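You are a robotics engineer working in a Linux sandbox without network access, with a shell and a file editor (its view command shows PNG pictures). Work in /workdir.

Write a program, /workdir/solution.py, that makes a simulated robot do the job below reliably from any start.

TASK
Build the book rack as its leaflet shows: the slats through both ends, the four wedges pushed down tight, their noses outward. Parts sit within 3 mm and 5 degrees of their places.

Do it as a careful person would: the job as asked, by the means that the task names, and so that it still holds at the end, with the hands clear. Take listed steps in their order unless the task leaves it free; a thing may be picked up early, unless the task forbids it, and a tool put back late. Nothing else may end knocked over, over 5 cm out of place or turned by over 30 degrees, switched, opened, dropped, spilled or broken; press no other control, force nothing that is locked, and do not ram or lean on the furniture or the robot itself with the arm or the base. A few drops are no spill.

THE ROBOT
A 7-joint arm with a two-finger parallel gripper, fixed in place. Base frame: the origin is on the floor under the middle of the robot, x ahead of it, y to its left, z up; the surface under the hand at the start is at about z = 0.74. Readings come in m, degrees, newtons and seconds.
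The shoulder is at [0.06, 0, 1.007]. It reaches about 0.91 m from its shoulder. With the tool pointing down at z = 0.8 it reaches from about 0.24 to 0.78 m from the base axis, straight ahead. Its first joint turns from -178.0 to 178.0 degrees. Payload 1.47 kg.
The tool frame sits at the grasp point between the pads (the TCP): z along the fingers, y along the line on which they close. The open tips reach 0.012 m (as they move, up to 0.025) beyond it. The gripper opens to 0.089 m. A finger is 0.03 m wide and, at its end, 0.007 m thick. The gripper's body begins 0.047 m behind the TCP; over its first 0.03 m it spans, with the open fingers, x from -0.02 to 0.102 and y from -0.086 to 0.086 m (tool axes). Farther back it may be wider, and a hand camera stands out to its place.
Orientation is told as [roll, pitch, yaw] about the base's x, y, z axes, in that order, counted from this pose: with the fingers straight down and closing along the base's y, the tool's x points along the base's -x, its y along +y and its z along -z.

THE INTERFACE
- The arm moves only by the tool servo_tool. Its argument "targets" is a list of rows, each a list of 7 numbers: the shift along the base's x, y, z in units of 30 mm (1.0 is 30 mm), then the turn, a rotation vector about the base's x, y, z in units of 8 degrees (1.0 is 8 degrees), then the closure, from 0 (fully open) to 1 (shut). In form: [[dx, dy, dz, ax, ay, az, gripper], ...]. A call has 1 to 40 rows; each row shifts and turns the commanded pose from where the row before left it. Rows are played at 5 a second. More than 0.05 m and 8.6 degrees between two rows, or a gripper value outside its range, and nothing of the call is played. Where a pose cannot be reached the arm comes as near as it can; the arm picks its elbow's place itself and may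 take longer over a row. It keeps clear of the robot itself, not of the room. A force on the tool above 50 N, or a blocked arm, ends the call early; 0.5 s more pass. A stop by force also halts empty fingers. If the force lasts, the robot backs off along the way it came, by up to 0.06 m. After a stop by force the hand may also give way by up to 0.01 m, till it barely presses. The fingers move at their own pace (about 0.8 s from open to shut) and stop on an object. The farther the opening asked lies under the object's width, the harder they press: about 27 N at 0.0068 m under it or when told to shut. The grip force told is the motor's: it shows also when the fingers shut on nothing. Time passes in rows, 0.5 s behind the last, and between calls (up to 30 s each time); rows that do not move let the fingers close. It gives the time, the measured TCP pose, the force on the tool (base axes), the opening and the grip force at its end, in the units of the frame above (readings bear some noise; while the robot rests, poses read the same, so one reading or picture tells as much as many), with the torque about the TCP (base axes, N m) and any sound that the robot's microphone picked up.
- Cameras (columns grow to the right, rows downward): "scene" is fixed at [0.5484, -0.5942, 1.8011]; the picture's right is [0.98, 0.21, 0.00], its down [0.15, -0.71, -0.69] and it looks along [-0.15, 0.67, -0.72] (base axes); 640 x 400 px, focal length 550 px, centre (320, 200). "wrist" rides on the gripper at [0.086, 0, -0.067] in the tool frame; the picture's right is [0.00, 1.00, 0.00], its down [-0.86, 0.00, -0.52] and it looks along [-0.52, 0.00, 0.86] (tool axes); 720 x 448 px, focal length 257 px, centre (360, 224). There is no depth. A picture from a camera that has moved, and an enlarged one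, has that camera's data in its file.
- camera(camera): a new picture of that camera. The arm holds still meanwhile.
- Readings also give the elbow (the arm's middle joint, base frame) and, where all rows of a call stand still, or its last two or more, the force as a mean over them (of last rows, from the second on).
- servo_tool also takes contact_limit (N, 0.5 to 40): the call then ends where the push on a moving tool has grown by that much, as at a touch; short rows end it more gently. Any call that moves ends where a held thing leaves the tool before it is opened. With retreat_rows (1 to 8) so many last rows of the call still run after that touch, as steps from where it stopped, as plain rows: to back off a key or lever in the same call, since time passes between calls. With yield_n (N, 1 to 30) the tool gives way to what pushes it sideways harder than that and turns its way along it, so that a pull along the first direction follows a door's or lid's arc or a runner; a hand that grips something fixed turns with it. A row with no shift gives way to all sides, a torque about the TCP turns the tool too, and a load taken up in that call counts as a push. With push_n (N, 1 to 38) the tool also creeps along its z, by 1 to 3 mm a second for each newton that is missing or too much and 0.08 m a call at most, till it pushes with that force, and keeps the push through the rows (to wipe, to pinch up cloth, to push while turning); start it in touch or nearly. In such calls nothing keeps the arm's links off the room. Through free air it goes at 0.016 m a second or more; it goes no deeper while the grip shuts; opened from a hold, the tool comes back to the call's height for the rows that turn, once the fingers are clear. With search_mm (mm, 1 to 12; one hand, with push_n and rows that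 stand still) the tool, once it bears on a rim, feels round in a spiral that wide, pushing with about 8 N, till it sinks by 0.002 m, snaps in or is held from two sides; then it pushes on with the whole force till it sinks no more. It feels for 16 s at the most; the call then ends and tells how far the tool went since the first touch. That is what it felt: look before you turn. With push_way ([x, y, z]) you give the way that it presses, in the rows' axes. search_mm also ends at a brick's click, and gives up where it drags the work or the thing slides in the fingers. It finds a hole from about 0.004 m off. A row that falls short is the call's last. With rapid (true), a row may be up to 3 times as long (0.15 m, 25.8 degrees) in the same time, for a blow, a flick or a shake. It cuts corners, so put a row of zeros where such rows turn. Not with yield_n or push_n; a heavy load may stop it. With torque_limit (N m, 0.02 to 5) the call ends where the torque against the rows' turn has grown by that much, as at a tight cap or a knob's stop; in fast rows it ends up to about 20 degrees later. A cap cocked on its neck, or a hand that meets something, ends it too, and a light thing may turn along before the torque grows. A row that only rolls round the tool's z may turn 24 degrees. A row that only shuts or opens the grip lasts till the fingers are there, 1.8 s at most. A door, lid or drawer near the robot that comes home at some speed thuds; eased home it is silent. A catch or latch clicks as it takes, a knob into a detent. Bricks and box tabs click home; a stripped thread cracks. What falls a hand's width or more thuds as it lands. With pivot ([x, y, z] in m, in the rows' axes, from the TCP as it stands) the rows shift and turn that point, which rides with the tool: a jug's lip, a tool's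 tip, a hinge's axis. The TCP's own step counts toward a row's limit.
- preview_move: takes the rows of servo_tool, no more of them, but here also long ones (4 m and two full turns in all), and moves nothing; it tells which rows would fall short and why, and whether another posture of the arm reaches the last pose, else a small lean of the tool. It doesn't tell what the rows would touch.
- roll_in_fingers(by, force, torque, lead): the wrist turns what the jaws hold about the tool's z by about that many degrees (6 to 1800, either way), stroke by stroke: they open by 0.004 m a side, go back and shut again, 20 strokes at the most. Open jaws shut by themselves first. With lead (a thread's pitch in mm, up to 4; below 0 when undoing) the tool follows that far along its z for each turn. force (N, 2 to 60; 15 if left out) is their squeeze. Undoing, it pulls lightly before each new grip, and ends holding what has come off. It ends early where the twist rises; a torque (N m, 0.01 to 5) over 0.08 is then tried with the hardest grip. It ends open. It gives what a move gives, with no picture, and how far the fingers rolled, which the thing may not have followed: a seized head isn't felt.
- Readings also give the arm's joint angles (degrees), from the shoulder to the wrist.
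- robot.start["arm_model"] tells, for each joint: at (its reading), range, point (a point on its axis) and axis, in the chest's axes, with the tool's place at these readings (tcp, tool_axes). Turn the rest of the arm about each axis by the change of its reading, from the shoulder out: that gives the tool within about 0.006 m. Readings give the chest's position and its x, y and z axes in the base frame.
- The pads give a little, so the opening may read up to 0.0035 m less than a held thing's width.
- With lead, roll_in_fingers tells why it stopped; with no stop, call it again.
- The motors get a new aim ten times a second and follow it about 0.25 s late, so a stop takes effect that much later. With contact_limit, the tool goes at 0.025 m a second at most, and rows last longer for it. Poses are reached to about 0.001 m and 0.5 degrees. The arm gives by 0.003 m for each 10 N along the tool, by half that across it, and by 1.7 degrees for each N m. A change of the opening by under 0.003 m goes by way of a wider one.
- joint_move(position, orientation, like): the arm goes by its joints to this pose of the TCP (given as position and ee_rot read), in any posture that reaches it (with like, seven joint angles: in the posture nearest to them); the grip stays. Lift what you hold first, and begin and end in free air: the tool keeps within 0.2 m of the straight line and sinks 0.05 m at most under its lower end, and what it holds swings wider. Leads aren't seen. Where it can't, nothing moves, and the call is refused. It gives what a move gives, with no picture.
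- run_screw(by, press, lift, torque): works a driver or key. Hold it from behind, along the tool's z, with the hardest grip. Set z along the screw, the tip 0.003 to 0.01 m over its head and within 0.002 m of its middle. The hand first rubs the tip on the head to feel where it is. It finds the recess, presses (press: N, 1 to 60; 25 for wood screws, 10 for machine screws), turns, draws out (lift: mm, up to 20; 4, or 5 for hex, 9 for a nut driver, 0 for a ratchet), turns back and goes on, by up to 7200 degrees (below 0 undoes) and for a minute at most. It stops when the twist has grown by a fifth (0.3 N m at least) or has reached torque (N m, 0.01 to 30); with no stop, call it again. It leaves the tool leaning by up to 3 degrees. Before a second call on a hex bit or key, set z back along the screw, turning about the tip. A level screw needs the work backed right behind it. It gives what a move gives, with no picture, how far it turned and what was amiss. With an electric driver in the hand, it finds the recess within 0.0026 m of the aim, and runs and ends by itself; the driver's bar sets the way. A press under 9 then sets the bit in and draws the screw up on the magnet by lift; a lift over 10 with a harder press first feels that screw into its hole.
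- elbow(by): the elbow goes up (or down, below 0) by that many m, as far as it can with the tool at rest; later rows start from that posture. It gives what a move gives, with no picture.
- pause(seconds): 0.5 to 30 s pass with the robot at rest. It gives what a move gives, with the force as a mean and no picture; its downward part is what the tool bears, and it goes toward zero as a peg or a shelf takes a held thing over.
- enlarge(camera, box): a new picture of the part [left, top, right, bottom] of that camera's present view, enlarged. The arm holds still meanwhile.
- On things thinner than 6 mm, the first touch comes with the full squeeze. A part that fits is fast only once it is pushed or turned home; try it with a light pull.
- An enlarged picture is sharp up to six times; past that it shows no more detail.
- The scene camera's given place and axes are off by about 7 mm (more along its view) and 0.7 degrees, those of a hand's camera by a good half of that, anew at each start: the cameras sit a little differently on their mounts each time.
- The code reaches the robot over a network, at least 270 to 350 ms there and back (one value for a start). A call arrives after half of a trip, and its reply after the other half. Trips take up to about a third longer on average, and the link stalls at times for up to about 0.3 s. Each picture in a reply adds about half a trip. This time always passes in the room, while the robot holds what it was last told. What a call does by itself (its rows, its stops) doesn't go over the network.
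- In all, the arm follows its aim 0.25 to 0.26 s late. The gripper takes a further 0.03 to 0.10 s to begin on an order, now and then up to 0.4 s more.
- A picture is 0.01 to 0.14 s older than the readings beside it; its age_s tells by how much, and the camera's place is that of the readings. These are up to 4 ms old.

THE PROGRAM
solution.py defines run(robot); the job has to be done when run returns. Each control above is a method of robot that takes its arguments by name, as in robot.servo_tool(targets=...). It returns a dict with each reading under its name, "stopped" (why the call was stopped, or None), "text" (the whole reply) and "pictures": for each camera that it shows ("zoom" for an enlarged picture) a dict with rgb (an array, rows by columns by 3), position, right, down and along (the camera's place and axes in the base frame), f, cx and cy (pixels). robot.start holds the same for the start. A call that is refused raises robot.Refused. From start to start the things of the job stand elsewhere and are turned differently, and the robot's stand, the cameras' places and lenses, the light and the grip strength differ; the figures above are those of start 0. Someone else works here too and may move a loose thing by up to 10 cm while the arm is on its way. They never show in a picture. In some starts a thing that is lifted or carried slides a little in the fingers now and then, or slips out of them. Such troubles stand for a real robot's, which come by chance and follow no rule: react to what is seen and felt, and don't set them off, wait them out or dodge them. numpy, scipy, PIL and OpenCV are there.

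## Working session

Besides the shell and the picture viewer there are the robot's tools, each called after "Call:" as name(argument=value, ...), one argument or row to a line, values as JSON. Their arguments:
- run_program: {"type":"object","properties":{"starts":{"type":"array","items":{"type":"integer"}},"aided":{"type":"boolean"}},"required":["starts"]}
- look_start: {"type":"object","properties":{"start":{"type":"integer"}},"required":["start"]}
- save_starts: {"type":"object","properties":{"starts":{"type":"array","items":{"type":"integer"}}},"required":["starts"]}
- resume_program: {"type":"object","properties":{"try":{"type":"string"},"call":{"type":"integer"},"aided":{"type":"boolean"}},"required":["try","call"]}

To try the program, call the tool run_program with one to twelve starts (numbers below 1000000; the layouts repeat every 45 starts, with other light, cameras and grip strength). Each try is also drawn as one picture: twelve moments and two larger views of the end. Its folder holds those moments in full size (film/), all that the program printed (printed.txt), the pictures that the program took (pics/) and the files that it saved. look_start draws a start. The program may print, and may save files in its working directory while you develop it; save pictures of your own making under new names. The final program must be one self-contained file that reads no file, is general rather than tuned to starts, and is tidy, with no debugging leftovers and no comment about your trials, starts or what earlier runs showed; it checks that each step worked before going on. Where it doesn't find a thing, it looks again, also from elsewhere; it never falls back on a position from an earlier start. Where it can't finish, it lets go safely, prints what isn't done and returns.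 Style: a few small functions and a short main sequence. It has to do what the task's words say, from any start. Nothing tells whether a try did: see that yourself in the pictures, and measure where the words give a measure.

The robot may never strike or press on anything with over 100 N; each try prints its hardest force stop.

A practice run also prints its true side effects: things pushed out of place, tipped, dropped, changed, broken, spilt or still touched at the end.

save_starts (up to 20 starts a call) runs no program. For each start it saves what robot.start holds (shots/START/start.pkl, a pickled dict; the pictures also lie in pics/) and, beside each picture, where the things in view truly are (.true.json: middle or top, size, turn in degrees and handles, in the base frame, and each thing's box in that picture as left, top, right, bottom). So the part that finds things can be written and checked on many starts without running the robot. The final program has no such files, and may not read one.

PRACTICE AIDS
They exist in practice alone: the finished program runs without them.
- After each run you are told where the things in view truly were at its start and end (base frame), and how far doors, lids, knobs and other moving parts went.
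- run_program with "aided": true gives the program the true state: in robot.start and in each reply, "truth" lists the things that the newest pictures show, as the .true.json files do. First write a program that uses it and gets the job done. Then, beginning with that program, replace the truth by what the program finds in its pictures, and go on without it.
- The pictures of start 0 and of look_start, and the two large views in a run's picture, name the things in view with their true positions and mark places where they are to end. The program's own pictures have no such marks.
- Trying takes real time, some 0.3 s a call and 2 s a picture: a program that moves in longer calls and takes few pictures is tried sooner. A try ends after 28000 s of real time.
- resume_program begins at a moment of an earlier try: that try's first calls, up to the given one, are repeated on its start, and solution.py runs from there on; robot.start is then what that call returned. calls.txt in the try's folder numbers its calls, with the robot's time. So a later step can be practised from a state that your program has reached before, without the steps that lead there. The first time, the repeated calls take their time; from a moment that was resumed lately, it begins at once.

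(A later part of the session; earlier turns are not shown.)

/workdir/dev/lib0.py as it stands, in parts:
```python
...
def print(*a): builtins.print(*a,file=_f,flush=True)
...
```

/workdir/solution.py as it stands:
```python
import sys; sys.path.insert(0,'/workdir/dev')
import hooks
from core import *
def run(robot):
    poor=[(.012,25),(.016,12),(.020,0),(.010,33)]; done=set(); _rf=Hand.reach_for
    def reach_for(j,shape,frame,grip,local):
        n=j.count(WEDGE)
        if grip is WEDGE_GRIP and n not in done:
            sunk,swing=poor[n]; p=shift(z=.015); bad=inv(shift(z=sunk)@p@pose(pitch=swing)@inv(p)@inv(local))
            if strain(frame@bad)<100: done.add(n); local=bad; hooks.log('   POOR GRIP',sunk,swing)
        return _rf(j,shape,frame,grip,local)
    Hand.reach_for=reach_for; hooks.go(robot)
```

```bash
cd /workdir/runs; for r in 070_start496 070_start512; do echo == $r; grep -A9 "PRINT.*slid too far" $r/log.txt | grep -v "^--" | grep "PRINT\|route\|cont\|sound\|thud" | cut -c1-190; grep "studied" $r/log.txt | sed 's/wedge 0\.[0-9]* //g'| cut -c1-120; done; grep -B12 -A8 "PRINT the second end" 070_start512/log.txt | cut -c1-200
```

```text
== 070_start496
PRINT the first wedge: the wedge has slid too far in the fingers
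   route z 893..893..824 goal [324.7 341.1 808.2 15. -2.5 0. ] turn 243 bend 57
   c187 t359 servo 2 {'cont': 3} at [325.7 341.3 822.8] [-0.1, -2.5, 14.7] F [-0.7, 0.1, -0.2]  w 0.0122 stopped in row 2: TOUCH 
   route z 1090..1090..918 goal [ 528.3 409.1 884.1 -227.8 0.  0. ] turn -93 bend 0
PRINT the second wedge: the wedge has slid too far in the fingers
   route z 901..901..833 goal [320.2 340.2 817. 15.1 0.3 0.3] turn 243 bend 57
   c368 t783 servo 2 {'cont': 3} at [318.3 339.4 822.8] [-0.1, 0.3, 14.9] F [0.1, -0.8, 1.4]  w 0.0118 stopped in row 2: TOUCH 
   route z 1090..1090..918 goal [ 479.9 365.6 884.3 -227.4 0.  0. ] turn -92 bend 0
PRINT the third wedge: the wedge has slid too far in the fingers
   route z 971..971..832 goal [201. 443.9 816.2 -45.1 -11.9 0.8] turn 2 bend 98
   c555 t1188 servo 2 {'cont': 3} at [200.7 443.2 818.4] [0.8, -11.9, -45.0] F [-0.4, 0.7, 0.4]  w 0.012 stopped in row 2: TOUCH 
   route z 1090..1090..918 goal [320.4 539.2 885.9 -47. -0. 0. ] turn 88 bend 0
PRINT the fourth wedge: the wedge has slid too far in the fingers
   route z 934..934..828 goal [ 211.6 434.3 812.3 -231. -6.4 0.1] turn -184 bend 40
   c678 t1469 servo 2 {'cont': 3} at [211.1 433.7 815.8] [0.1, -6.4, 128.9] F [-0.4, 0.1, 1.1]  w 0.0119 stopped in row 2: TOUCH 
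   route z 1090..1090..918 goal [368.5 584.2 885.9 -47. -0. 0. ] turn 88 bend 0
   studied [ 380. 348.3 740.8 -56.4 -89.9 -113.9]
   studied [ 368.5 301.2 740.6 -89.6 -88.7 -143. ]
   studied [ 358.6 235.5 747. -89.9 -0.9 -142.5]
   studied [ 384.7 354.6 740.8 -134.9 -90. -30.2]
   studied [360.8 312.7 740.6 72.9 -89.5 54. ]
   studied [176.4 467.1 767.6 2.2 75. 137.3]
   studied [173.3 479.3 741. -72.1 -89.3 21.1]
== 070_start512
PRINT the first wedge: the wedge has slid too far in the fingers
   route z 894..894..822 goal [ 321.1 607. 806.2 -109. -3.6 0. ] turn -116 bend 57
   c174 t356 servo 2 {'cont': 3} at [319.4 607.3 819. ] [0.4, -3.5, -108.7] F [-0.6, 0.1, 0.3]  w 0.0119 stopped in row 2: TOUCH 
   route z 1090..1090..918 goal [225.9 391.3 885.4 7.2 -0. 0. ] turn 142 bend 0
PRINT the second wedge: the wedge has slid too far in the fingers
   route z 907..907..834 goal [ 342. 591.5 818.3 -189. -11. -0.2] turn -196 bend 57
   c318 t715 servo 2 {'cont': 3} at [343.3 591.4 818.6] [-0.1, -11.0, 170.6] F [-0.2, -0.5, 0.3]  w 0.012  
   route z 1090..1090..918 goal [217.7 456.8 885.8 7.1 -0. 0. ] turn 142 bend 0
PRINT the third wedge: the wedge has slid too far in the fingers
   route z 900..900..837 goal [ 595. 456.2 821.4 -242.1 -0.6 -0.5] turn -70 bend 40
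   c663 t1498 servo 2 {'cont': 3} at [594.5 455.7 824.5] [-0.9, -0.3, 117.9] F [-0.4, 0.5, 0.6]  w 0.0119 stopped in row 2: TOUCH 
   route z 1090..1090..918 goal [ 461.3 486.6 884.4 -172.4 -0.  0. ] turn -37 bend 0
PRINT the fourth wedge: the wedge has slid too far in the fingers
   route z 894..894..829 goal [ 610.2 456.7 813.5 -242. -19.4 0.1] turn -69 bend 57
   c776 t1736 servo 2 {'cont': 3} at [610.3 456.2 815.9] [0.0, -19.6, 118.0] F [1.0, 0.3, 0.0]  w 0.0119 stopped in row 2: TOUCH 
   route z 1090..1090..918 goal [ 470. 421.2 884.5 -172.4 -0.  0. ] turn -37 bend 0
   studied [299.2 549.8 742. 66.6 -87.9 4.2]
   studied [289.1 581.9 741.4 -64.3 -89. 31.2]
   studied [376.2 586.3 767.2 -1. 74.8 -10.3]
   studied [354.7 599. 767. 1.5 74.6 154.3]
   studied [241.6 264.8 804.9 -0.4 1.3 -27.1]
   studied [ 77.4 383.5 767.4 1.4 75.6 173.4]
   studied [612.4 422.7 767.6 -0.7 75.2 -62.8]
   studied [ 574.9 523.2 740.5 -102. -89.8 39.9]
   studied [617.8 387.9 741.5 52.9 -89.5 68.9]
   studied [634.2 322.2 741.5 34.8 -89.4 71. ]
 > carry [ 538.2 467.1 757.5 0.  0. -171.8] c551
   route z 855..885..847 goal [538.2 467.1 840.5 -81.8 -0. -0. ] turn -38 bend 90
   c553 t1293 servo 20 {} at [541.9 466.4 855.6] [0.4, 0.4, -81.4] F [3.5, -2.3, 9.8] [2.43, -2.5, 9.78] w 0.0183  
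   fit 118 an end 0.10 off [ 0.2 0.4 -0. 0.2 0.4 0.6] pose [ 542.1 466.6 772.5 -0.2 0.7 -170.9]
   fit 119 an end 0.15 off [ 0.1 2.9 -5.2 1.9 0.3 0.4] pose [ 542.6 464.2 767.3 1.6 0.7 -171. ]
   fit 120 an end 0.67 off [ 0.3 28.7 -26.8 5. -0.4 -0.1] pose [ 546.3 438.8 745.6 4.6 -0.1 -171.6]
   fit 121 a slat 0.70 off [-0.3 2.4 -0.3 -0.1 0.6 -0.6] pose [ 346.7 404.9 783.4 0. -0.4 -171.4]
   fit 122 a slat 0.71 off [ 1. -1.8 0.2 -0.1 0.1 1.3] pose [ 336.5 470.4 783.9 -0.4 -1.4 -172.2]
   c561 t1303 servo 4 {'cont': 3} at [487.8 478.4 853. ] [0.4, 5.3, -81.6] F [-0.2, 0.3, -2.6]  w 0.0183 stopped in row 4: TOUCH 
   fit 123 an end 0.67 off [-0.3 0.1 -0.1 0.1 -0.1 0.1] pose [ 491.3 460.2 741. -0.2 -0.1 -171.6]
   route z 1090..1090..1002 goal [ 338.2 449.9 1002.3 -75.2 15.  0. ] turn 0 bend 40
   fit 124 an end 0.20 off [-3.6 -1.7 0. 0.1 -0.6 -0.1] pose [249.8 423.6 741.5 0.1 -0.6 8.2]
PRINT the second end: an end is not where it was
> let_go an end is not where it was c572
> look_around 1 c574
   survey end 0.24 end 0.60 end 0.24 end 0.66 holder 0.64 board 0.61 | t1348
   ends [226. 420.5 741.9 0. 0. 9.1] [ 426.6 451.5 740.6 0.  0. -169.3] slats wedges 2
> move_rack [264. 428. 740. 0. 0. 7.] 0.025 c587
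 > pick an end [226. 420.5 741.9 0. 0. 9.1] c587
   route z 1090..1090..916 goal [226. 420.5 899.9 -80.9 -0. 0. ] turn 54 bend 0
   fit 125 an end 0.71 off [-0.8 0.7 -1.1 0.1 -0.2 -0.4] pose [ 226.9 419.9 740.8 0.1 -0.2 -171.3]
```

View /workdir/runs/070_start512/film.png

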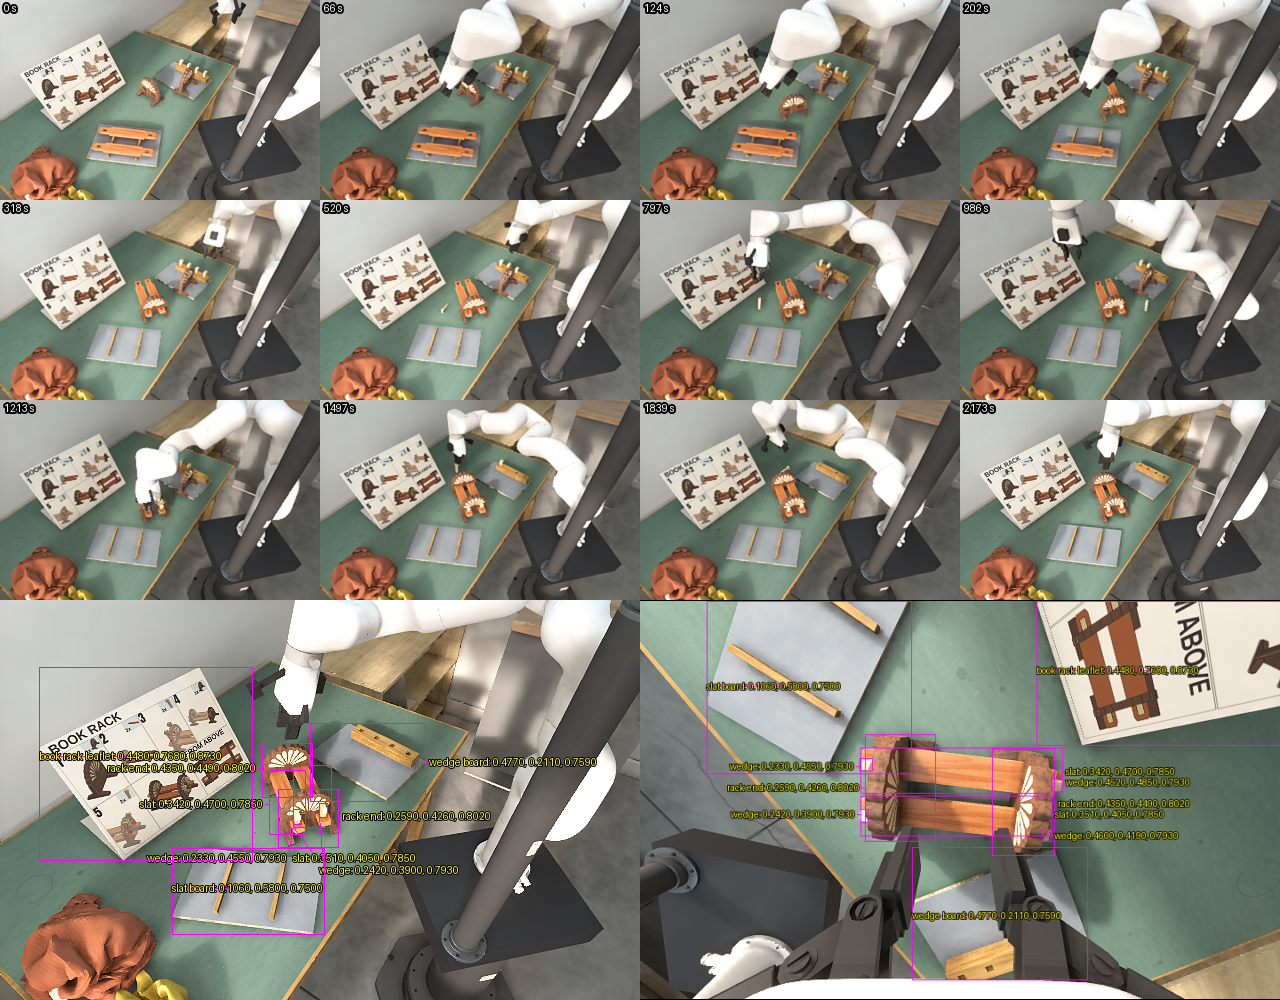

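```bash
cd /workdir; cp dev/core.py solution.py; cp dev/core.py /tmp/core_071.py; cp dev/core.py dev/core_071.py; diff /tmp/core_066.py solution.py; ls runs | sed 's/.*start//' | sort -n | uniq | tail -12 | tr '\n' ' '; cat /tmp/final.py | head -40
```

```text
284c284
< GLARE = np.log(240)
---
> PALING, GLARE = np.log([180, 240])      # between these levels of light, cream fades to white
355,356c355,359
<         """From 0 to 1: how well each colour agrees with one of those. In strong light cream shows as white."""
<         tint = chroma(colour) - self.lens.tint
---
>         """From 0 to 1: how well each colour agrees with one of those."""
>         tint, glaring = chroma(colour) - self.lens.tint, False
>         if colours is CREAM:
>             faded = np.interp(colour.mean(-1), (PALING, GLARE), (0, 1))
>             colours, glaring = [CREAM, CREAM + faded[..., None] * np.subtract(GREY, CREAM)], faded == 1
358c361
<         return np.maximum(like, colour.mean(-1) > GLARE) if colours is CREAM else like
---
>         return np.maximum(like, glaring)
521a525,528
> class Slid(NotFound):
>     """The load has slid far in the fingers."""
> 
> 
668c675
<                 self.play([moved(self.aim, error * np.repeat([0.6, 1], 3))])
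---
>                 self.play([moved(self.aim, np.r_[0.6 * error[:3], error[3:].clip(-4, 4)])])
792,796c799,804
<     def likeness(self, shape, frame):
<         """From 0 to 1: how far a shape at that pose has its colour in the views that show it."""
<         points = place(frame, shape.cloud[shape.gap(shape.cloud) < -0.004])
<         return np.median([view.sample(np.float32(view.likeness(colour, shape.colours)), points[None]).mean()
<                           for view, colour in zip(self.views, self.colours) if view.shows(points).all()] or [0])
---
>     def is_empty(self, hole):
>         """Whether the mouth of a hole in the holder, at that pose, is seen to be too yellow for a wedge."""
>         points = place(hole, block(0.003, 0.003, MM, 0.003))
>         yellow = [(chroma(view.sample(colour, points[None])) - view.lens.tint)[..., 1].mean()
>                   for view, colour in zip(self.views, self.colours) if view.shows(points, self.things).all()]
>         return np.median(yellow or [0]) > 0.32
940c948
< def choose_parking(survey, shape, frame, rest, tools, site=None):
---
> def choose_parking(survey, shape, frame, rest, tools, site=None, margin=0.025):
954c962
<         total = crowding(stamped(level, spots, place(turn, footprint)).min(1), 0.025)
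---
>         total = crowding(stamped(level, spots, place(turn, footprint)).min(1), margin)
1030a1039,1040
> # How high a load is carried over things and over the table. A wedge can slide down by all of its gripped length.
> HEADROOM = {END: (0.024, 0.024), SLAT: (0.016, 0.016), WEDGE: (0.032, 0.016)}
1093c1103
<             wider = self.load_view(0.035)
---
>             wider = self.load_view(0.06 if is_wedge else 0.035)
1094a1105
>             yield from (fitted(wider, 4, 0.4, 0.014, swing) for swing in (12, 24) if is_wedge)
1096c1107
<         fit = best_fit(fits(), least=0.38, enough=0.5)
---
>         fit = best_fit(fits(), least=0.4 if is_wedge else 0.38, enough=0.5)
1098c1109
<             raise NotFound(f"{self.load.name} is not in the fingers as it was")
---
>             raise Slid(f"{self.load.name} is not in the fingers as it was")
1099a1111,1113
>         slide = norm(place(self.held - inv(WEDGE_GRIP.tool()), WEDGE.corners), axis=1).max()
>         if self.grip is WEDGE_GRIP and slide > 0.012:
>             raise Slid("the wedge has slid too far in the fingers")
1109c1123,1124
<             heights = grown(heights, 0.014) + (0.024 if self.load is END else 0.016)
---
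>             heights = grown(heights, 0.014)
>             heights += np.where(heights > 0, *HEADROOM[self.load])
1286a1302,1312
>     def put_back(self):
>         (self.stow if self.load is WEDGE and is_upright(self.frame) else self.put)(self.frame.copy())
> 
>     def seek_room(self):
>         """Bring the wedge over an open place, where it can be got at however it falls over."""
>         spot = choose_parking(self.survey, WEDGE, self.carried, shift(z=WEDGE_LENGTH), [inv(self.held)], margin=0.14)
>         self.travel(spot @ inv(self.held))
> 
>     def ground(self):
>         self.arm.rise(TABLE - place(self.carried, self.load.corners)[:, 2].min(), contact_limit=3)
> 
1288,1296c1314,1321
<         """Put the load back, or else down where it is, and draw the open hand up."""
<         if self.load and not self.engaged and not isinstance(trouble, (Slip, NotFound) if self.load is END else Slip):
<             try:
<                 (self.stow if self.load is WEDGE and is_upright(self.frame) else self.put)(self.frame.copy())
<             except Trouble as further:
<                 trouble = further
<         if self.load and not self.engaged and not isinstance(trouble, Slip):
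<             with contextlib.suppress(Trouble):
<                 self.arm.rise(TABLE - place(self.carried, self.load.corners)[:, 2].min(), contact_limit=3)
---
>         """Put the load back, or else down, and draw the open hand up."""
>         unsure = isinstance(trouble, {END: NotFound, WEDGE: Slid}.get(self.load, ()))
>         for remedy in [self.put_back] * (not unsure) + [self.seek_room] * (self.load is WEDGE) + [self.ground]:
>             if self.load and not self.engaged and not isinstance(trouble, Slip):
>                 try:
>                     remedy()
>                 except Trouble as further:
>                     trouble = further
1466,1467c1491,1492
<         self.holder, wedges = holder, [levelled(holder) @ local for local in self.holes.values()]
<         self.wedges = [survey.add(WEDGE, wedge) for wedge in wedges if survey.likeness(WEDGE_HEAD, wedge) > 0.4]
---
>         taken = [local for y, local in self.holes.items() if not survey.is_empty(holder @ shift(y=y))]
>         self.holder, self.wedges = holder, [survey.add(WEDGE, levelled(holder) @ local) for local in taken]
456 457 459 462 463 464 465 467 496 497 506 512 import numpy as np
# true end states as told after the run: ends, slats, wedges as (x, y, z, turn)
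D={
32:([(.231,.489,.802,16),(.402,.537,.802,-164)],[(.308,.545,.785,16),(.326,.482,.785,16)],[(.219,.452,.793,-164),(.201,.516,.793,-164),(.414,.576,.793,16),(.432,.512,.793,16)]),
33:([(.308,.206,.802,130),(.194,.342,.802,130)],[(.225,.253,.785,130),(.276,.295,.785,-50)],[(.347,.21,.793,-50),(.295,.168,.793,-50),(.155,.338,.793,130),(.205,.38,.793,130)]),
34:([(.379,.504,.802,134),(.503,.376,.802,134)],[(.417,.417,.785,134),(.464,.463,.785,134)],[(.541,.384,.793,-46),(.494,.338,.793,-46),(.341,.497,.793,134),(.388,.542,.793,134)]),
35:([(.589,.329,.802,-45),(.462,.454,.802,135)],[(.502,.368,.785,-45),(.549,.415,.785,135)],[(.627,.337,.793,-45),(.581,.291,.793,-45),(.424,.446,.793,135),(.471,.493,.793,135)]),
36:([(.306,.386,.802,-170),(.481,.417,.802,10)],[(.388,.434,.785,10),(.4,.368,.785,-170)],[(.291,.349,.793,-170),(.279,.415,.793,-170),(.497,.453,.793,10),(.508,.388,.793,10)]),
37:([(.409,.47,.802,130),(.524,.335,.802,-50)],[(.491,.424,.785,130),(.441,.381,.785,-50)],[(.37,.465,.793,130),(.42,.508,.793,130),(.563,.34,.793,-50),(.512,.297,.793,-50)]),
38:([(.358,.317,.802,-97),(.381,.493,.802,-97)],[(.337,.409,.785,83),(.402,.401,.785,-97)],[(.388,.292,.793,-97),(.322,.3,.793,-97),(.352,.519,.793,83),(.416,.51,.793,83)]),
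39:([(.477,.464,.802,128),(.588,.325,.802,128)],[(.506,.374,.785,128),(.558,.415,.785,128)],[(.627,.329,.793,-52),(.575,.287,.793,-52),(.438,.46,.793,128),(.489,.501,.793,128)]),
40:([(.348,.352,.802,-45),(.221,.477,.802,-45)],[(.308,.438,.785,-45),(.261,.391,.785,-45)],[(.183,.469,.793,135),(.229,.515,.793,135),(.386,.361,.793,-45),(.34,.314,.793,-45)]),
41:([(.413,.171,.802,92),(.408,.349,.802,-88)],[(.378,.259,.785,92),(.443,.261,.785,92)],[(.446,.151,.793,-88),(.381,.149,.793,-88),(.374,.37,.793,92),(.44,.372,.793,92)]),
42:([(.172,.335,.802,-138),(.303,.454,.802,42)],[(.215,.419,.785,42),(.26,.37,.785,42)],[(.178,.296,.793,-138),(.134,.345,.793,-138),(.297,.493,.793,42),(.342,.444,.793,42)]),
43:([(.537,.269,.802,-134),(.413,.141,.802,-134)],[(.498,.182,.785,46),(.451,.228,.785,46)],[(.421,.103,.793,-134),(.374,.149,.793,-134),(.529,.307,.793,46),(.576,.261,.793,46)]),
}
w=lambda a,p=360:(a+p/2)%p-p/2
for s,(E,S,W) in D.items():
    E,S,W=map(np.array,(E,S,W)); c=E[:,:2].mean(0); d=E[1,:2]-E[0,:2]; L=np.linalg.norm(d); u=d/L; v=np.array([-u[1],u[0]]); a=np.degrees(np.arctan2(u[1],u[0]))
    loc=lambda P:np.c_[(P[:,:2]-c)@u,(P[:,:2]-c)@v]*1e3
    s_,w_=loc(S),loc(W)
    es=np.hypot(s_[:,0],abs(s_[:,1])-33).max(); ew=np.hypot(abs(w_[:,0])-(89+9+12.35),abs(w_[:,1])-33).max()
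    nose=abs(w(W[:,3]-a-180*(w_[:,0]<0))).max(); ang=abs(w(np.r_[E[:,3],S[:,3]]-a,180)).max()
    print(s,'span %.1f'%(L*1e3),'slat off %.1f'%es,'wedge off %.1f'%ew,'nose from outward %.1f'%nose,'turn %.1f'%ang,'corners',len({(x>0,y>0) for x,y in w_}),'z',set(E[:,2]),set(S[:,2]),set(W[:,2]))
```

Call:
run_program(
  starts=[540,541,542,543,544,545,546,547,548,549,550,551],
)

```text
start 540: the program ran to its end; ended at 872 s after 454 calls; force stops 0; side effects: none; picture: runs/071_start540/film.png
truly, at the start (base frame, m): rack end middle [0.343, 0.425, 0.802], turned 143.0 degrees; rack end middle [0.633, 0.235, 0.807], turned 41.0 degrees; slat middle [0.137, 0.558, 0.767], turned 55.0 degrees; slat middle [0.205, 0.51, 0.767], turned 55.0 degrees; wedge middle [0.565, 0.005, 0.782], turned -51.0 degrees; wedge middle [0.608, 0.04, 0.782], turned -51.0 degrees; wedge middle [0.651, 0.075, 0.782], turned -51.0 degrees; wedge middle [0.694, 0.109, 0.782], turned -51.0 degrees; slat board middle [0.171, 0.534, 0.75], turned -35.0 degrees
truly, at the end (base frame, m): rack end middle [0.394, 0.219, 0.802], turned 97.0 degrees; rack end middle [0.373, 0.396, 0.802], turned 97.0 degrees; slat middle [0.351, 0.303, 0.785], turned 97.0 degrees; slat middle [0.416, 0.311, 0.785], turned 97.0 degrees; wedge middle [0.429, 0.202, 0.793], turned -83.0 degrees; wedge middle [0.364, 0.194, 0.793], turned -83.0 degrees; wedge middle [0.337, 0.413, 0.793], turned 97.0 degrees; wedge middle [0.403, 0.421, 0.793], turned 97.0 degrees; wedge board middle [0.601, 0.122, 0.759], turned -51.0 degrees; book rack leaflet middle [0.53, 0.646, 0.873], turned -50.0 degrees; slat board middle [0.171, 0.534, 0.75], turned -35.0 degrees
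The rack is built.

start 541: the program ran to its end; ended at 837 s after 424 calls; force stops 0; side effects: none; picture: runs/071_start541/film.png
truly, at the start (base frame, m): rack end middle [0.177, 0.428, 0.802], turned -74.0 degrees; rack end middle [0.4, 0.445, 0.802], turned -39.0 degrees; slat middle [0.064, 0.661, 0.767], turned 48.0 degrees; slat middle [0.127, 0.604, 0.767], turned 48.0 degrees; wedge middle [0.508, 0.146, 0.782], turned -56.0 degrees; wedge middle [0.553, 0.177, 0.782], turned -56.0 degrees; wedge middle [0.599, 0.207, 0.782], turned -56.0 degrees; wedge middle [0.645, 0.238, 0.782], turned -56.0 degrees; slat board middle [0.096, 0.633, 0.75], turned -42.0 degrees
truly, at the end (base frame, m): rack end middle [0.356, 0.544, 0.802], turned 134.0 degrees; rack end middle [0.479, 0.415, 0.802], turned -46.0 degrees; slat middle [0.394, 0.457, 0.785], turned 134.0 degrees; slat middle [0.442, 0.503, 0.785], turned 134.0 degrees; wedge middle [0.517, 0.423, 0.793], turned -46.0 degrees; wedge middle [0.47, 0.378, 0.793], turned -46.0 degrees; wedge middle [0.318, 0.537, 0.793], turned 134.0 degrees; wedge middle [0.365, 0.582, 0.793], turned 134.0 degrees; book rack leaflet middle [0.513, 0.739, 0.873], turned -32.0 degrees; wedge board middle [0.553, 0.259, 0.759], turned -57.0 degrees; slat board middle [0.096, 0.633, 0.75], turned -42.0 degrees
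The rack is built.

start 542: the program ran to its end; ended at 867 s after 423 calls; force stops 0; side effects: none; picture: runs/071_start542/film.png
truly, at the start (base frame, m): rack end middle [0.329, 0.512, 0.802], turned -45.0 degrees; rack end middle [0.434, 0.382, 0.802], turned 39.0 degrees; slat middle [0.055, 0.638, 0.767], turned 45.0 degrees; slat middle [0.15, 0.487, 0.746], turned 49.0 degrees; wedge middle [0.521, 0.027, 0.782], turned -40.0 degrees; wedge middle [0.557, 0.069, 0.782], turned -40.0 degrees; wedge middle [0.592, 0.111, 0.782], turned -40.0 degrees; wedge middle [0.628, 0.153, 0.782], turned -40.0 degrees; wedge board middle [0.535, 0.147, 0.759], turned -40.0 degrees
truly, at the end (base frame, m): rack end middle [0.457, 0.364, 0.802], turned 26.0 degrees; rack end middle [0.296, 0.287, 0.802], turned 26.0 degrees; slat middle [0.362, 0.355, 0.785], turned 26.0 degrees; slat middle [0.391, 0.296, 0.785], turned 26.0 degrees; wedge middle [0.291, 0.248, 0.793], turned -154.0 degrees; wedge middle [0.263, 0.308, 0.793], turned -154.0 degrees; wedge middle [0.462, 0.403, 0.793], turned 26.0 degrees; wedge middle [0.49, 0.344, 0.793], turned 26.0 degrees; wedge board middle [0.533, 0.147, 0.759], turned -40.0 degrees
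The rack is built.

start 543: the program ran to its end; ended at 944 s after 475 calls; force stops 0; side effects: none; picture: runs/071_start543/film.png
truly, at the start (base frame, m): rack end middle [0.384, 0.406, 0.802], turned -109.0 degrees; rack end middle [0.647, 0.273, 0.807], turned 176.0 degrees; slat middle [0.237, 0.629, 0.767], turned 47.0 degrees; slat middle [0.299, 0.572, 0.767], turned 47.0 degrees; wedge middle [0.643, 0.042, 0.782], turned -49.0 degrees; wedge middle [0.684, 0.078, 0.782], turned -49.0 degrees; wedge middle [0.726, 0.114, 0.782], turned -49.0 degrees; wedge middle [0.767, 0.15, 0.782], turned -49.0 degrees; wedge board middle [0.674, 0.158, 0.759], turned -49.0 degrees
truly, at the end (base frame, m): rack end middle [0.463, 0.263, 0.802], turned -89.0 degrees; rack end middle [0.458, 0.44, 0.802], turned -89.0 degrees; slat middle [0.428, 0.351, 0.785], turned 91.0 degrees; slat middle [0.493, 0.352, 0.785], turned 91.0 degrees; wedge middle [0.496, 0.242, 0.793], turned -88.0 degrees; wedge middle [0.43, 0.24, 0.793], turned -89.0 degrees; wedge middle [0.425, 0.461, 0.793], turned 91.0 degrees; wedge middle [0.491, 0.463, 0.793], turned 91.0 degrees; wedge board middle [0.672, 0.159, 0.759], turned -50.0 degrees; slat board middle [0.268, 0.601, 0.75], turned -43.0 degrees; book rack leaflet middle [0.64, 0.713, 0.873], turned -54.0 degrees
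the second slat: it slipped out of the fingers
The rack is built.

start 544: the program ran to its end; ended at 905 s after 447 calls; force stops 0; side effects: none; picture: runs/071_start544/film.png
truly, at the start (base frame, m): rack end middle [0.33, 0.548, 0.802], turned -175.0 degrees; rack end middle [0.334, 0.311, 0.802], turned -130.0 degrees; slat middle [0.078, 0.66, 0.767], turned 51.0 degrees; slat middle [0.144, 0.607, 0.767], turned 51.0 degrees; wedge middle [0.516, 0.028, 0.782], turned -29.0 degrees; wedge middle [0.542, 0.076, 0.782], turned -29.0 degrees; wedge middle [0.569, 0.124, 0.782], turned -29.0 degrees; wedge middle [0.596, 0.172, 0.782], turned -29.0 degrees; slat board middle [0.111, 0.633, 0.75], turned -39.0 degrees
truly, at the end (base frame, m): rack end middle [0.486, 0.417, 0.802], turned 141.0 degrees; rack end middle [0.348, 0.53, 0.802], turned -39.0 degrees; slat middle [0.396, 0.448, 0.785], turned 141.0 degrees; slat middle [0.438, 0.499, 0.785], turned 141.0 degrees; wedge middle [0.523, 0.429, 0.793], turned -39.0 degrees; wedge middle [0.481, 0.378, 0.793], turned -39.0 degrees; wedge middle [0.311, 0.517, 0.793], turned 141.0 degrees; wedge middle [0.353, 0.568, 0.793], turned 141.0 degrees; book rack leaflet middle [0.514, 0.662, 0.873], turned -41.0 degrees; slat board middle [0.111, 0.633, 0.75], turned -39.0 degrees; wedge board middle [0.505, 0.149, 0.759], turned -29.0 degrees
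the fourth wedge: it slipped out of the fingers
The rack is built.

start 545: the program ran to its end; ended at 990 s after 507 calls; force stops 0; side effects: none; picture: runs/071_start545/film.png
truly, at the start (base frame, m): rack end middle [0.332, 0.45, 0.802], turned -64.0 degrees; rack end middle [0.426, 0.254, 0.802], turned -95.0 degrees; slat middle [0.179, 0.6, 0.767], turned 45.0 degrees; slat middle [0.239, 0.541, 0.767], turned 45.0 degrees; wedge middle [0.64, 0.057, 0.782], turned -50.0 degrees; wedge middle [0.682, 0.092, 0.782], turned -50.0 degrees; wedge middle [0.724, 0.127, 0.782], turned -50.0 degrees; wedge middle [0.766, 0.163, 0.782], turned -50.0 degrees; wedge board middle [0.673, 0.173, 0.759], turned -50.0 degrees; slat board middle [0.209, 0.57, 0.75], turned -45.0 degrees
truly, at the end (base frame, m): rack end middle [0.392, 0.515, 0.802], turned -34.0 degrees; rack end middle [0.539, 0.415, 0.802], turned -34.0 degrees; slat middle [0.484, 0.493, 0.785], turned -34.0 degrees; slat middle [0.447, 0.438, 0.785], turned -34.0 degrees; wedge middle [0.356, 0.5, 0.793], turned 146.0 degrees; wedge middle [0.393, 0.554, 0.793], turned 146.0 degrees; wedge middle [0.576, 0.431, 0.793], turned -34.0 degrees; wedge middle [0.539, 0.376, 0.793], turned -34.0 degrees; book rack leaflet middle [0.659, 0.667, 0.873], turned -50.0 degrees; slat board middle [0.209, 0.57, 0.75], turned -45.0 degrees
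the second end: an end is not where it was
The rack is built.

start 546: the program ran to its end; ended at 933 s after 446 calls; force stops 0; side effects: none; picture: runs/071_start546/film.png
truly, at the start (base frame, m): rack end middle [0.188, 0.514, 0.802], turned 100.0 degrees; rack end middle [0.34, 0.422, 0.802], turned 123.0 degrees; slat middle [0.077, 0.749, 0.767], turned 46.0 degrees; slat middle [0.286, 0.688, 0.752], turned 127.0 degrees; wedge middle [0.523, 0.2, 0.782], turned -57.0 degrees; wedge middle [0.569, 0.23, 0.782], turned -57.0 degrees; wedge middle [0.615, 0.26, 0.782], turned -57.0 degrees; wedge middle [0.661, 0.29, 0.782], turned -57.0 degrees
truly, at the end (base frame, m): rack end middle [0.426, 0.44, 0.802], turned 31.0 degrees; rack end middle [0.274, 0.347, 0.802], turned 31.0 degrees; slat middle [0.333, 0.422, 0.785], turned 31.0 degrees; slat middle [0.367, 0.365, 0.785], turned 31.0 degrees; wedge middle [0.273, 0.308, 0.793], turned -149.0 degrees; wedge middle [0.238, 0.365, 0.793], turned -149.0 degrees; wedge middle [0.427, 0.48, 0.793], turned 31.0 degrees; wedge middle [0.462, 0.422, 0.793], turned 31.0 degrees; wedge board middle [0.57, 0.311, 0.759], turned -57.0 degrees
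The rack is built.

start 547: the program ran to its end; ended at 919 s after 457 calls; force stops 0; side effects: none; picture: runs/071_start547/film.png
truly, at the start (base frame, m): rack end middle [0.511, 0.421, 0.802], turned 62.0 degrees; rack end middle [0.502, 0.133, 0.807], turned -114.0 degrees; slat middle [0.205, 0.593, 0.767], turned 44.0 degrees; slat middle [0.283, 0.449, 0.746], turned -136.0 degrees; wedge middle [0.638, -0.028, 0.782], turned -43.0 degrees; wedge middle [0.676, 0.012, 0.782], turned -43.0 degrees; wedge middle [0.713, 0.053, 0.782], turned -43.0 degrees; wedge middle [0.751, 0.093, 0.782], turned -43.0 degrees; slat board middle [0.234, 0.563, 0.75], turned -46.0 degrees
truly, at the end (base frame, m): rack end middle [0.457, 0.461, 0.802], turned 138.0 degrees; rack end middle [0.59, 0.342, 0.802], turned -41.0 degrees; slat middle [0.546, 0.426, 0.785], turned -42.0 degrees; slat middle [0.502, 0.377, 0.785], turned 138.0 degrees; wedge middle [0.419, 0.45, 0.793], turned 138.0 degrees; wedge middle [0.463, 0.499, 0.793], turned 138.0 degrees; wedge middle [0.628, 0.353, 0.793], turned -41.0 degrees; wedge middle [0.584, 0.303, 0.793], turned -42.0 degrees; book rack leaflet middle [0.685, 0.588, 0.873], turned -52.0 degrees; slat board middle [0.234, 0.563, 0.75], turned -46.0 degrees; wedge board middle [0.657, 0.092, 0.759], turned -43.0 degrees
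finding the parts: an end is not where it was
The rack is built.

start 548: the program ran to its end; ended at 928 s after 462 calls; force stops 0; side effects: none; picture: runs/071_start548/film.png
truly, at the start (base frame, m): rack end middle [0.386, 0.427, 0.802], turned -52.0 degrees; rack end middle [0.518, 0.191, 0.811], turned 119.0 degrees; slat middle [0.228, 0.619, 0.767], turned 41.0 degrees; slat middle [0.283, 0.556, 0.767], turned 41.0 degrees; wedge middle [0.602, 0.111, 0.782], turned -44.0 degrees; wedge middle [0.64, 0.15, 0.782], turned -44.0 degrees; wedge middle [0.679, 0.189, 0.782], turned -44.0 degrees; wedge middle [0.717, 0.229, 0.782], turned -44.0 degrees; wedge board middle [0.624, 0.229, 0.759], turned -44.0 degrees
truly, at the end (base frame, m): rack end middle [0.298, 0.367, 0.802], turned 17.0 degrees; rack end middle [0.468, 0.418, 0.802], turned -163.0 degrees; slat middle [0.374, 0.424, 0.785], turned 17.0 degrees; slat middle [0.392, 0.361, 0.785], turned 17.0 degrees; wedge middle [0.287, 0.33, 0.793], turned -163.0 degrees; wedge middle [0.268, 0.393, 0.793], turned -163.0 degrees; wedge middle [0.479, 0.456, 0.793], turned 17.0 degrees; wedge middle [0.498, 0.393, 0.793], turned 17.0 degrees; slat board middle [0.256, 0.588, 0.75], turned -49.0 degrees; wedge board middle [0.623, 0.229, 0.759], turned -44.0 degrees; book rack leaflet middle [0.614, 0.708, 0.873], turned -49.0 degrees
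the first end: an end is not where it was
the first slat: it slipped out of the fingers
The rack is built.

start 549: the program ran to its end; ended at 946 s after 448 calls; force stops 0; side effects: none; picture: runs/071_start549/film.png
truly, at the start (base frame, m): rack end middle [0.195, 0.466, 0.802], turned 49.0 degrees; rack end middle [0.416, 0.379, 0.802], turned -148.0 degrees; slat middle [0.093, 0.682, 0.767], turned 46.0 degrees; slat middle [0.154, 0.624, 0.767], turned 46.0 degrees; wedge middle [0.542, 0.109, 0.782], turned -46.0 degrees; wedge middle [0.581, 0.147, 0.782], turned -46.0 degrees; wedge middle [0.621, 0.185, 0.782], turned -46.0 degrees; wedge middle [0.66, 0.223, 0.782], turned -46.0 degrees
truly, at the end (base frame, m): rack end middle [0.381, 0.531, 0.802], turned -47.0 degrees; rack end middle [0.501, 0.399, 0.802], turned -47.0 degrees; slat middle [0.416, 0.443, 0.785], turned 133.0 degrees; slat middle [0.465, 0.487, 0.785], turned 133.0 degrees; wedge middle [0.539, 0.406, 0.793], turned -47.0 degrees; wedge middle [0.491, 0.361, 0.793], turned -47.0 degrees; wedge middle [0.342, 0.524, 0.793], turned 133.0 degrees; wedge middle [0.39, 0.568, 0.793], turned 133.0 degrees; book rack leaflet middle [0.493, 0.723, 0.873], turned -48.0 degrees; wedge board middle [0.567, 0.228, 0.759], turned -46.0 degrees
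finding the parts: an end is not where it was
The rack is built.

start 550: the program ran to its end; ended at 901 s after 450 calls; force stops 0; side effects: none; picture: runs/071_start550/film.png
truly, at the start (base frame, m): rack end middle [0.386, 0.392, 0.802], turned -146.0 degrees; rack end middle [0.525, 0.254, 0.807], turned -69.0 degrees; slat middle [0.201, 0.665, 0.767], turned 64.0 degrees; slat middle [0.276, 0.627, 0.767], turned 64.0 degrees; wedge middle [0.619, 0.175, 0.782], turned -48.0 degrees; wedge middle [0.659, 0.213, 0.782], turned -48.0 degrees; wedge middle [0.7, 0.25, 0.782], turned -48.0 degrees; wedge middle [0.74, 0.287, 0.782], turned -48.0 degrees; wedge board middle [0.647, 0.293, 0.759], turned -48.0 degrees
truly, at the end (base frame, m): rack end middle [0.312, 0.422, 0.802], turned -170.0 degrees; rack end middle [0.487, 0.455, 0.802], turned 11.0 degrees; slat middle [0.393, 0.471, 0.785], turned 10.0 degrees; slat middle [0.405, 0.406, 0.785], turned 10.0 degrees; wedge middle [0.297, 0.386, 0.793], turned -170.0 degrees; wedge middle [0.285, 0.45, 0.793], turned -170.0 degrees; wedge middle [0.502, 0.491, 0.793], turned 11.0 degrees; wedge middle [0.514, 0.426, 0.793], turned 10.0 degrees; slat board middle [0.239, 0.646, 0.75], turned -26.0 degrees; wedge board middle [0.646, 0.294, 0.759], turned -48.0 degrees; book rack leaflet middle [0.642, 0.734, 0.873], turned -40.0 degrees
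The rack is built.

start 551: the program ran to its end; ended at 853 s after 431 calls; force stops 0; side effects: none; picture: runs/071_start551/film.png
truly, at the start (base frame, m): rack end middle [0.357, 0.375, 0.802], turned -159.0 degrees; rack end middle [0.435, 0.126, 0.811], turned 24.0 degrees; slat middle [0.068, 0.64, 0.767], turned 51.0 degrees; slat middle [0.134, 0.587, 0.767], turned 51.0 degrees; wedge middle [0.524, 0.064, 0.782], turned -47.0 degrees; wedge middle [0.564, 0.102, 0.782], turned -47.0 degrees; wedge middle [0.605, 0.139, 0.782], turned -47.0 degrees; wedge middle [0.645, 0.177, 0.782], turned -47.0 degrees; wedge board middle [0.551, 0.182, 0.759], turned -47.0 degrees
truly, at the end (base frame, m): rack end middle [0.442, 0.351, 0.802], turned 164.0 degrees; rack end middle [0.271, 0.399, 0.802], turned 164.0 degrees; slat middle [0.348, 0.343, 0.785], turned -16.0 degrees; slat middle [0.365, 0.406, 0.785], turned 164.0 degrees; wedge middle [0.472, 0.376, 0.793], turned -16.0 degrees; wedge middle [0.454, 0.313, 0.793], turned -16.0 degrees; wedge middle [0.242, 0.373, 0.793], turned 164.0 degrees; wedge middle [0.259, 0.436, 0.793], turned 164.0 degrees; book rack leaflet middle [0.508, 0.638, 0.873], turned -41.0 degrees; wedge board middle [0.551, 0.183, 0.759], turned -47.0 degrees; slat board middle [0.101, 0.614, 0.75], turned -39.0 degrees
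The rack is built.
```

```bash
cd /tmp; ls /workdir/runs/071_start540 /workdir/runs/071_start540/film; cat > chk.py <<'E'
import numpy as np
w=lambda a,p=360:(a+p/2)%p-p/2
def check(D):
  for s,(E,S,W,W0,B) in D.items():
    E,S,W=map(np.array,(E,S,W)); c=E[:,:2].mean(0); d=E[1,:2]-E[0,:2]; L=np.linalg.norm(d); u=d/L; v=np.array([-u[1],u[0]]); a=np.degrees(np.arctan2(u[1],u[0]))
    loc=lambda P:np.c_[(P[:,:2]-c)@u,(P[:,:2]-c)@v]*1e3
    s_,w_=loc(S),loc(W)
    es=np.hypot(s_[:,0],abs(s_[:,1])-33).max(); ew=np.hypot(abs(w_[:,0])-(89+9+12.35),abs(w_[:,1])-33).max()
    nose=abs(w(W[:,2]-a-180*(w_[:,0]<0))).max(); ang=abs(w(np.r_[E[:,2],S[:,2]]-a,180)).max()
    t=np.radians(W0[4]); b0=np.array([W0[0]+W0[2],W0[1]+W0[3]])/2+np.array([[np.cos(t),-np.sin(t)],[np.sin(t),np.cos(t)]])@(-.068,.0177)
    print(s,'span %.1f'%(L*1e3),'slat off %.1f'%es,'wedge off %.1f'%ew,'nose %.1f'%nose,'turn %.1f'%ang,'corners',len({(x>0,y>0) for x,y in w_}),'board moved',None if B is None else '%.0f mm'%(1e3*np.linalg.norm(b0-B)))
E
cat > f71.py <<'E'
from chk import check
check({
540:([(.394,.219,97),(.373,.396,97)],[(.351,.303,97),(.416,.311,97)],[(.429,.202,-83),(.364,.194,-83),(.337,.413,97),(.403,.421,97)],(.565,.005,.694,.109,-51),(.601,.122)),
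541:([(.356,.544,134),(.479,.415,-46)],[(.394,.457,134),(.442,.503,134)],[(.517,.423,-46),(.47,.378,-46),(.318,.537,134),(.365,.582,134)],(.508,.146,.645,.238,-56),(.553,.259)),
542:([(.457,.364,26),(.296,.287,26)],[(.362,.355,26),(.391,.296,26)],[(.291,.248,-154),(.263,.308,-154),(.462,.403,26),(.49,.344,26)],(.521,.027,.628,.153,-40),(.533,.147)),
543:([(.463,.263,-89),(.458,.44,-89)],[(.428,.351,91),(.493,.352,91)],[(.496,.242,-88),(.43,.24,-89),(.425,.461,91),(.491,.463,91)],(.643,.042,.767,.15,-49),(.672,.159)),
544:([(.486,.417,141),(.348,.53,-39)],[(.396,.448,141),(.438,.499,141)],[(.523,.429,-39),(.481,.378,-39),(.311,.517,141),(.353,.568,141)],(.516,.028,.596,.172,-29),(.505,.149)),
545:([(.392,.515,-34),(.539,.415,-34)],[(.484,.493,-34),(.447,.438,-34)],[(.356,.5,146),(.393,.554,146),(.576,.431,-34),(.539,.376,-34)],(.64,.057,.766,.163,-50),None),
546:([(.426,.44,31),(.274,.347,31)],[(.333,.422,31),(.367,.365,31)],[(.273,.308,-149),(.238,.365,-149),(.427,.48,31),(.462,.422,31)],(.523,.2,.661,.29,-57),(.57,.311)),
547:([(.457,.461,138),(.59,.342,-41)],[(.546,.426,-42),(.502,.377,138)],[(.419,.45,138),(.463,.499,138),(.628,.353,-41),(.584,.303,-42)],(.638,-.028,.751,.093,-43),(.657,.092)),
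548:([(.298,.367,17),(.468,.418,-163)],[(.374,.424,17),(.392,.361,17)],[(.287,.33,-163),(.268,.393,-163),(.479,.456,17),(.498,.393,17)],(.602,.111,.717,.229,-44),(.623,.229)),
549:([(.381,.531,-47),(.501,.399,-47)],[(.416,.443,133),(.465,.487,133)],[(.539,.406,-47),(.491,.361,-47),(.342,.524,133),(.39,.568,133)],(.542,.109,.66,.223,-46),(.567,.228)),
550:([(.312,.422,-170),(.487,.455,11)],[(.393,.471,10),(.405,.406,10)],[(.297,.386,-170),(.285,.45,-170),(.502,.491,11),(.514,.426,10)],(.619,.175,.74,.287,-48),(.646,.294)),
551:([(.442,.351,164),(.271,.399,164)],[(.348,.343,-16),(.365,.406,164)],[(.472,.376,-16),(.454,.313,-16),(.242,.373,164),(.259,.436,164)],(.524,.064,.645,.177,-47),(.551,.183)),
})
E
python3 f71.py; cat > ends.py <<'E'
import sys,glob,cv2,numpy as np
ims=[]
for r in sorted(glob.glob(f'/workdir/runs/{sys.argv[1]}_*')):
    f=cv2.imread(r+'/film.png'); a=f[:200,:320]; b=f[400:600,960:]
    im=np.hstack([a,b]); cv2.putText(im,r[-3:],(270,190),0,.8,(0,255,255),2); ims.append(im)
while len(ims)%3: ims.append(ims[0]*0)
cv2.imwrite('/tmp/m.png',np.vstack([np.hstack(ims[i:i+3]) for i in range(0,len(ims),3)]))
E
rm -f m.png; python3 ends.py 071
```

```text
/workdir/runs/071_start540:
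calls.txt
film
film.png
pics
printed.txt
solution.py

/workdir/runs/071_start540/film:
00_0s.png
01_52s.png
02_76s.png
03_123s.png
04_159s.png
05_225s.png
06_280s.png
07_387s.png
08_481s.png
09_666s.png
10_780s.png
11_872s.png
540 span 178.2 slat off 0.7 wedge off 0.8 nose 0.2 turn 0.2 corners 4 board moved 1 mm
541 span 178.2 slat off 1.0 wedge off 1.2 nose 0.4 turn 0.4 corners 4 board moved 1 mm
542 span 178.5 slat off 0.4 wedge off 0.7 nose 0.4 turn 0.4 corners 4 board moved 1 mm
543 span 177.1 slat off 0.7 wedge off 0.7 nose 0.6 turn 0.6 corners 4 board moved 2 mm
544 span 178.4 slat off 0.1 wedge off 1.1 nose 0.3 turn 0.3 corners 4 board moved 1 mm
545 span 177.8 slat off 0.7 wedge off 1.0 nose 0.2 turn 0.2 corners 4 board moved None
546 span 178.2 slat off 0.4 wedge off 1.1 nose 0.5 turn 0.5 corners 4 board moved 1 mm
547 span 178.5 slat off 0.5 wedge off 0.7 nose 0.8 turn 0.8 corners 4 board moved 0 mm
548 span 177.5 slat off 0.5 wedge off 0.8 nose 0.3 turn 0.3 corners 4 board moved 1 mm
549 span 178.4 slat off 0.6 wedge off 1.5 nose 0.7 turn 0.7 corners 4 board moved 1 mm
550 span 178.1 slat off 0.6 wedge off 0.5 nose 0.7 turn 0.7 corners 4 board moved 1 mm
551 span 177.6 slat off 0.9 wedge off 1.0 nose 0.3 turn 0.3 corners 4 board moved 1 mm
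```

View /tmp/m.png

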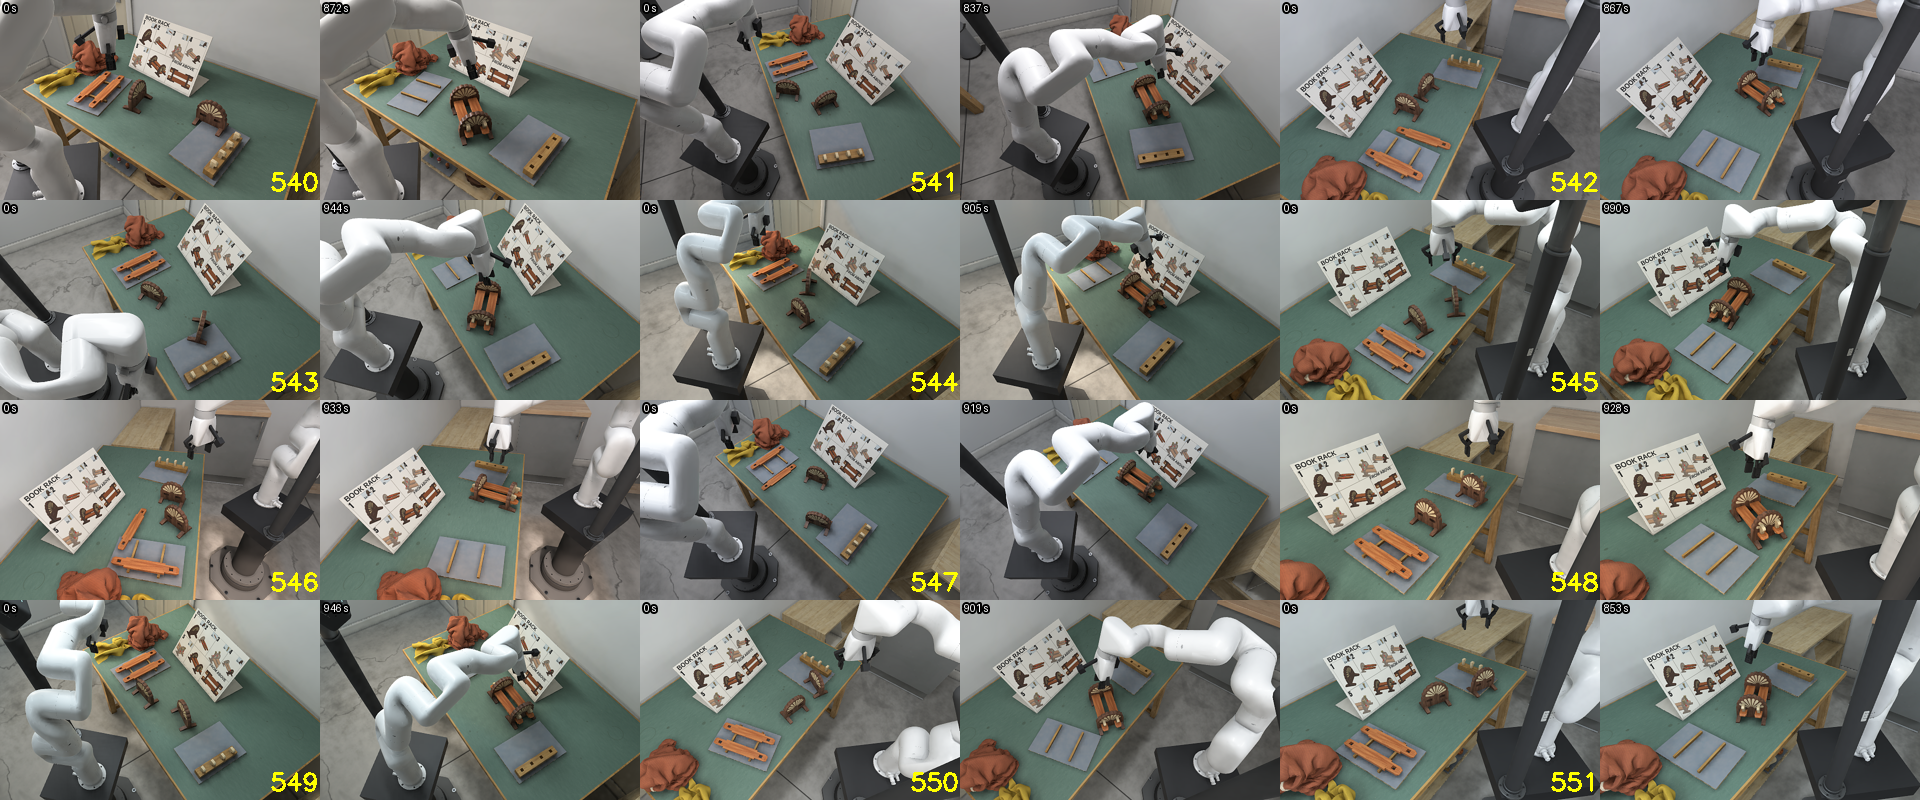

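```bash
cd /workdir; cmp solution.py dev/core_071.py
```

```text
(no output)
```

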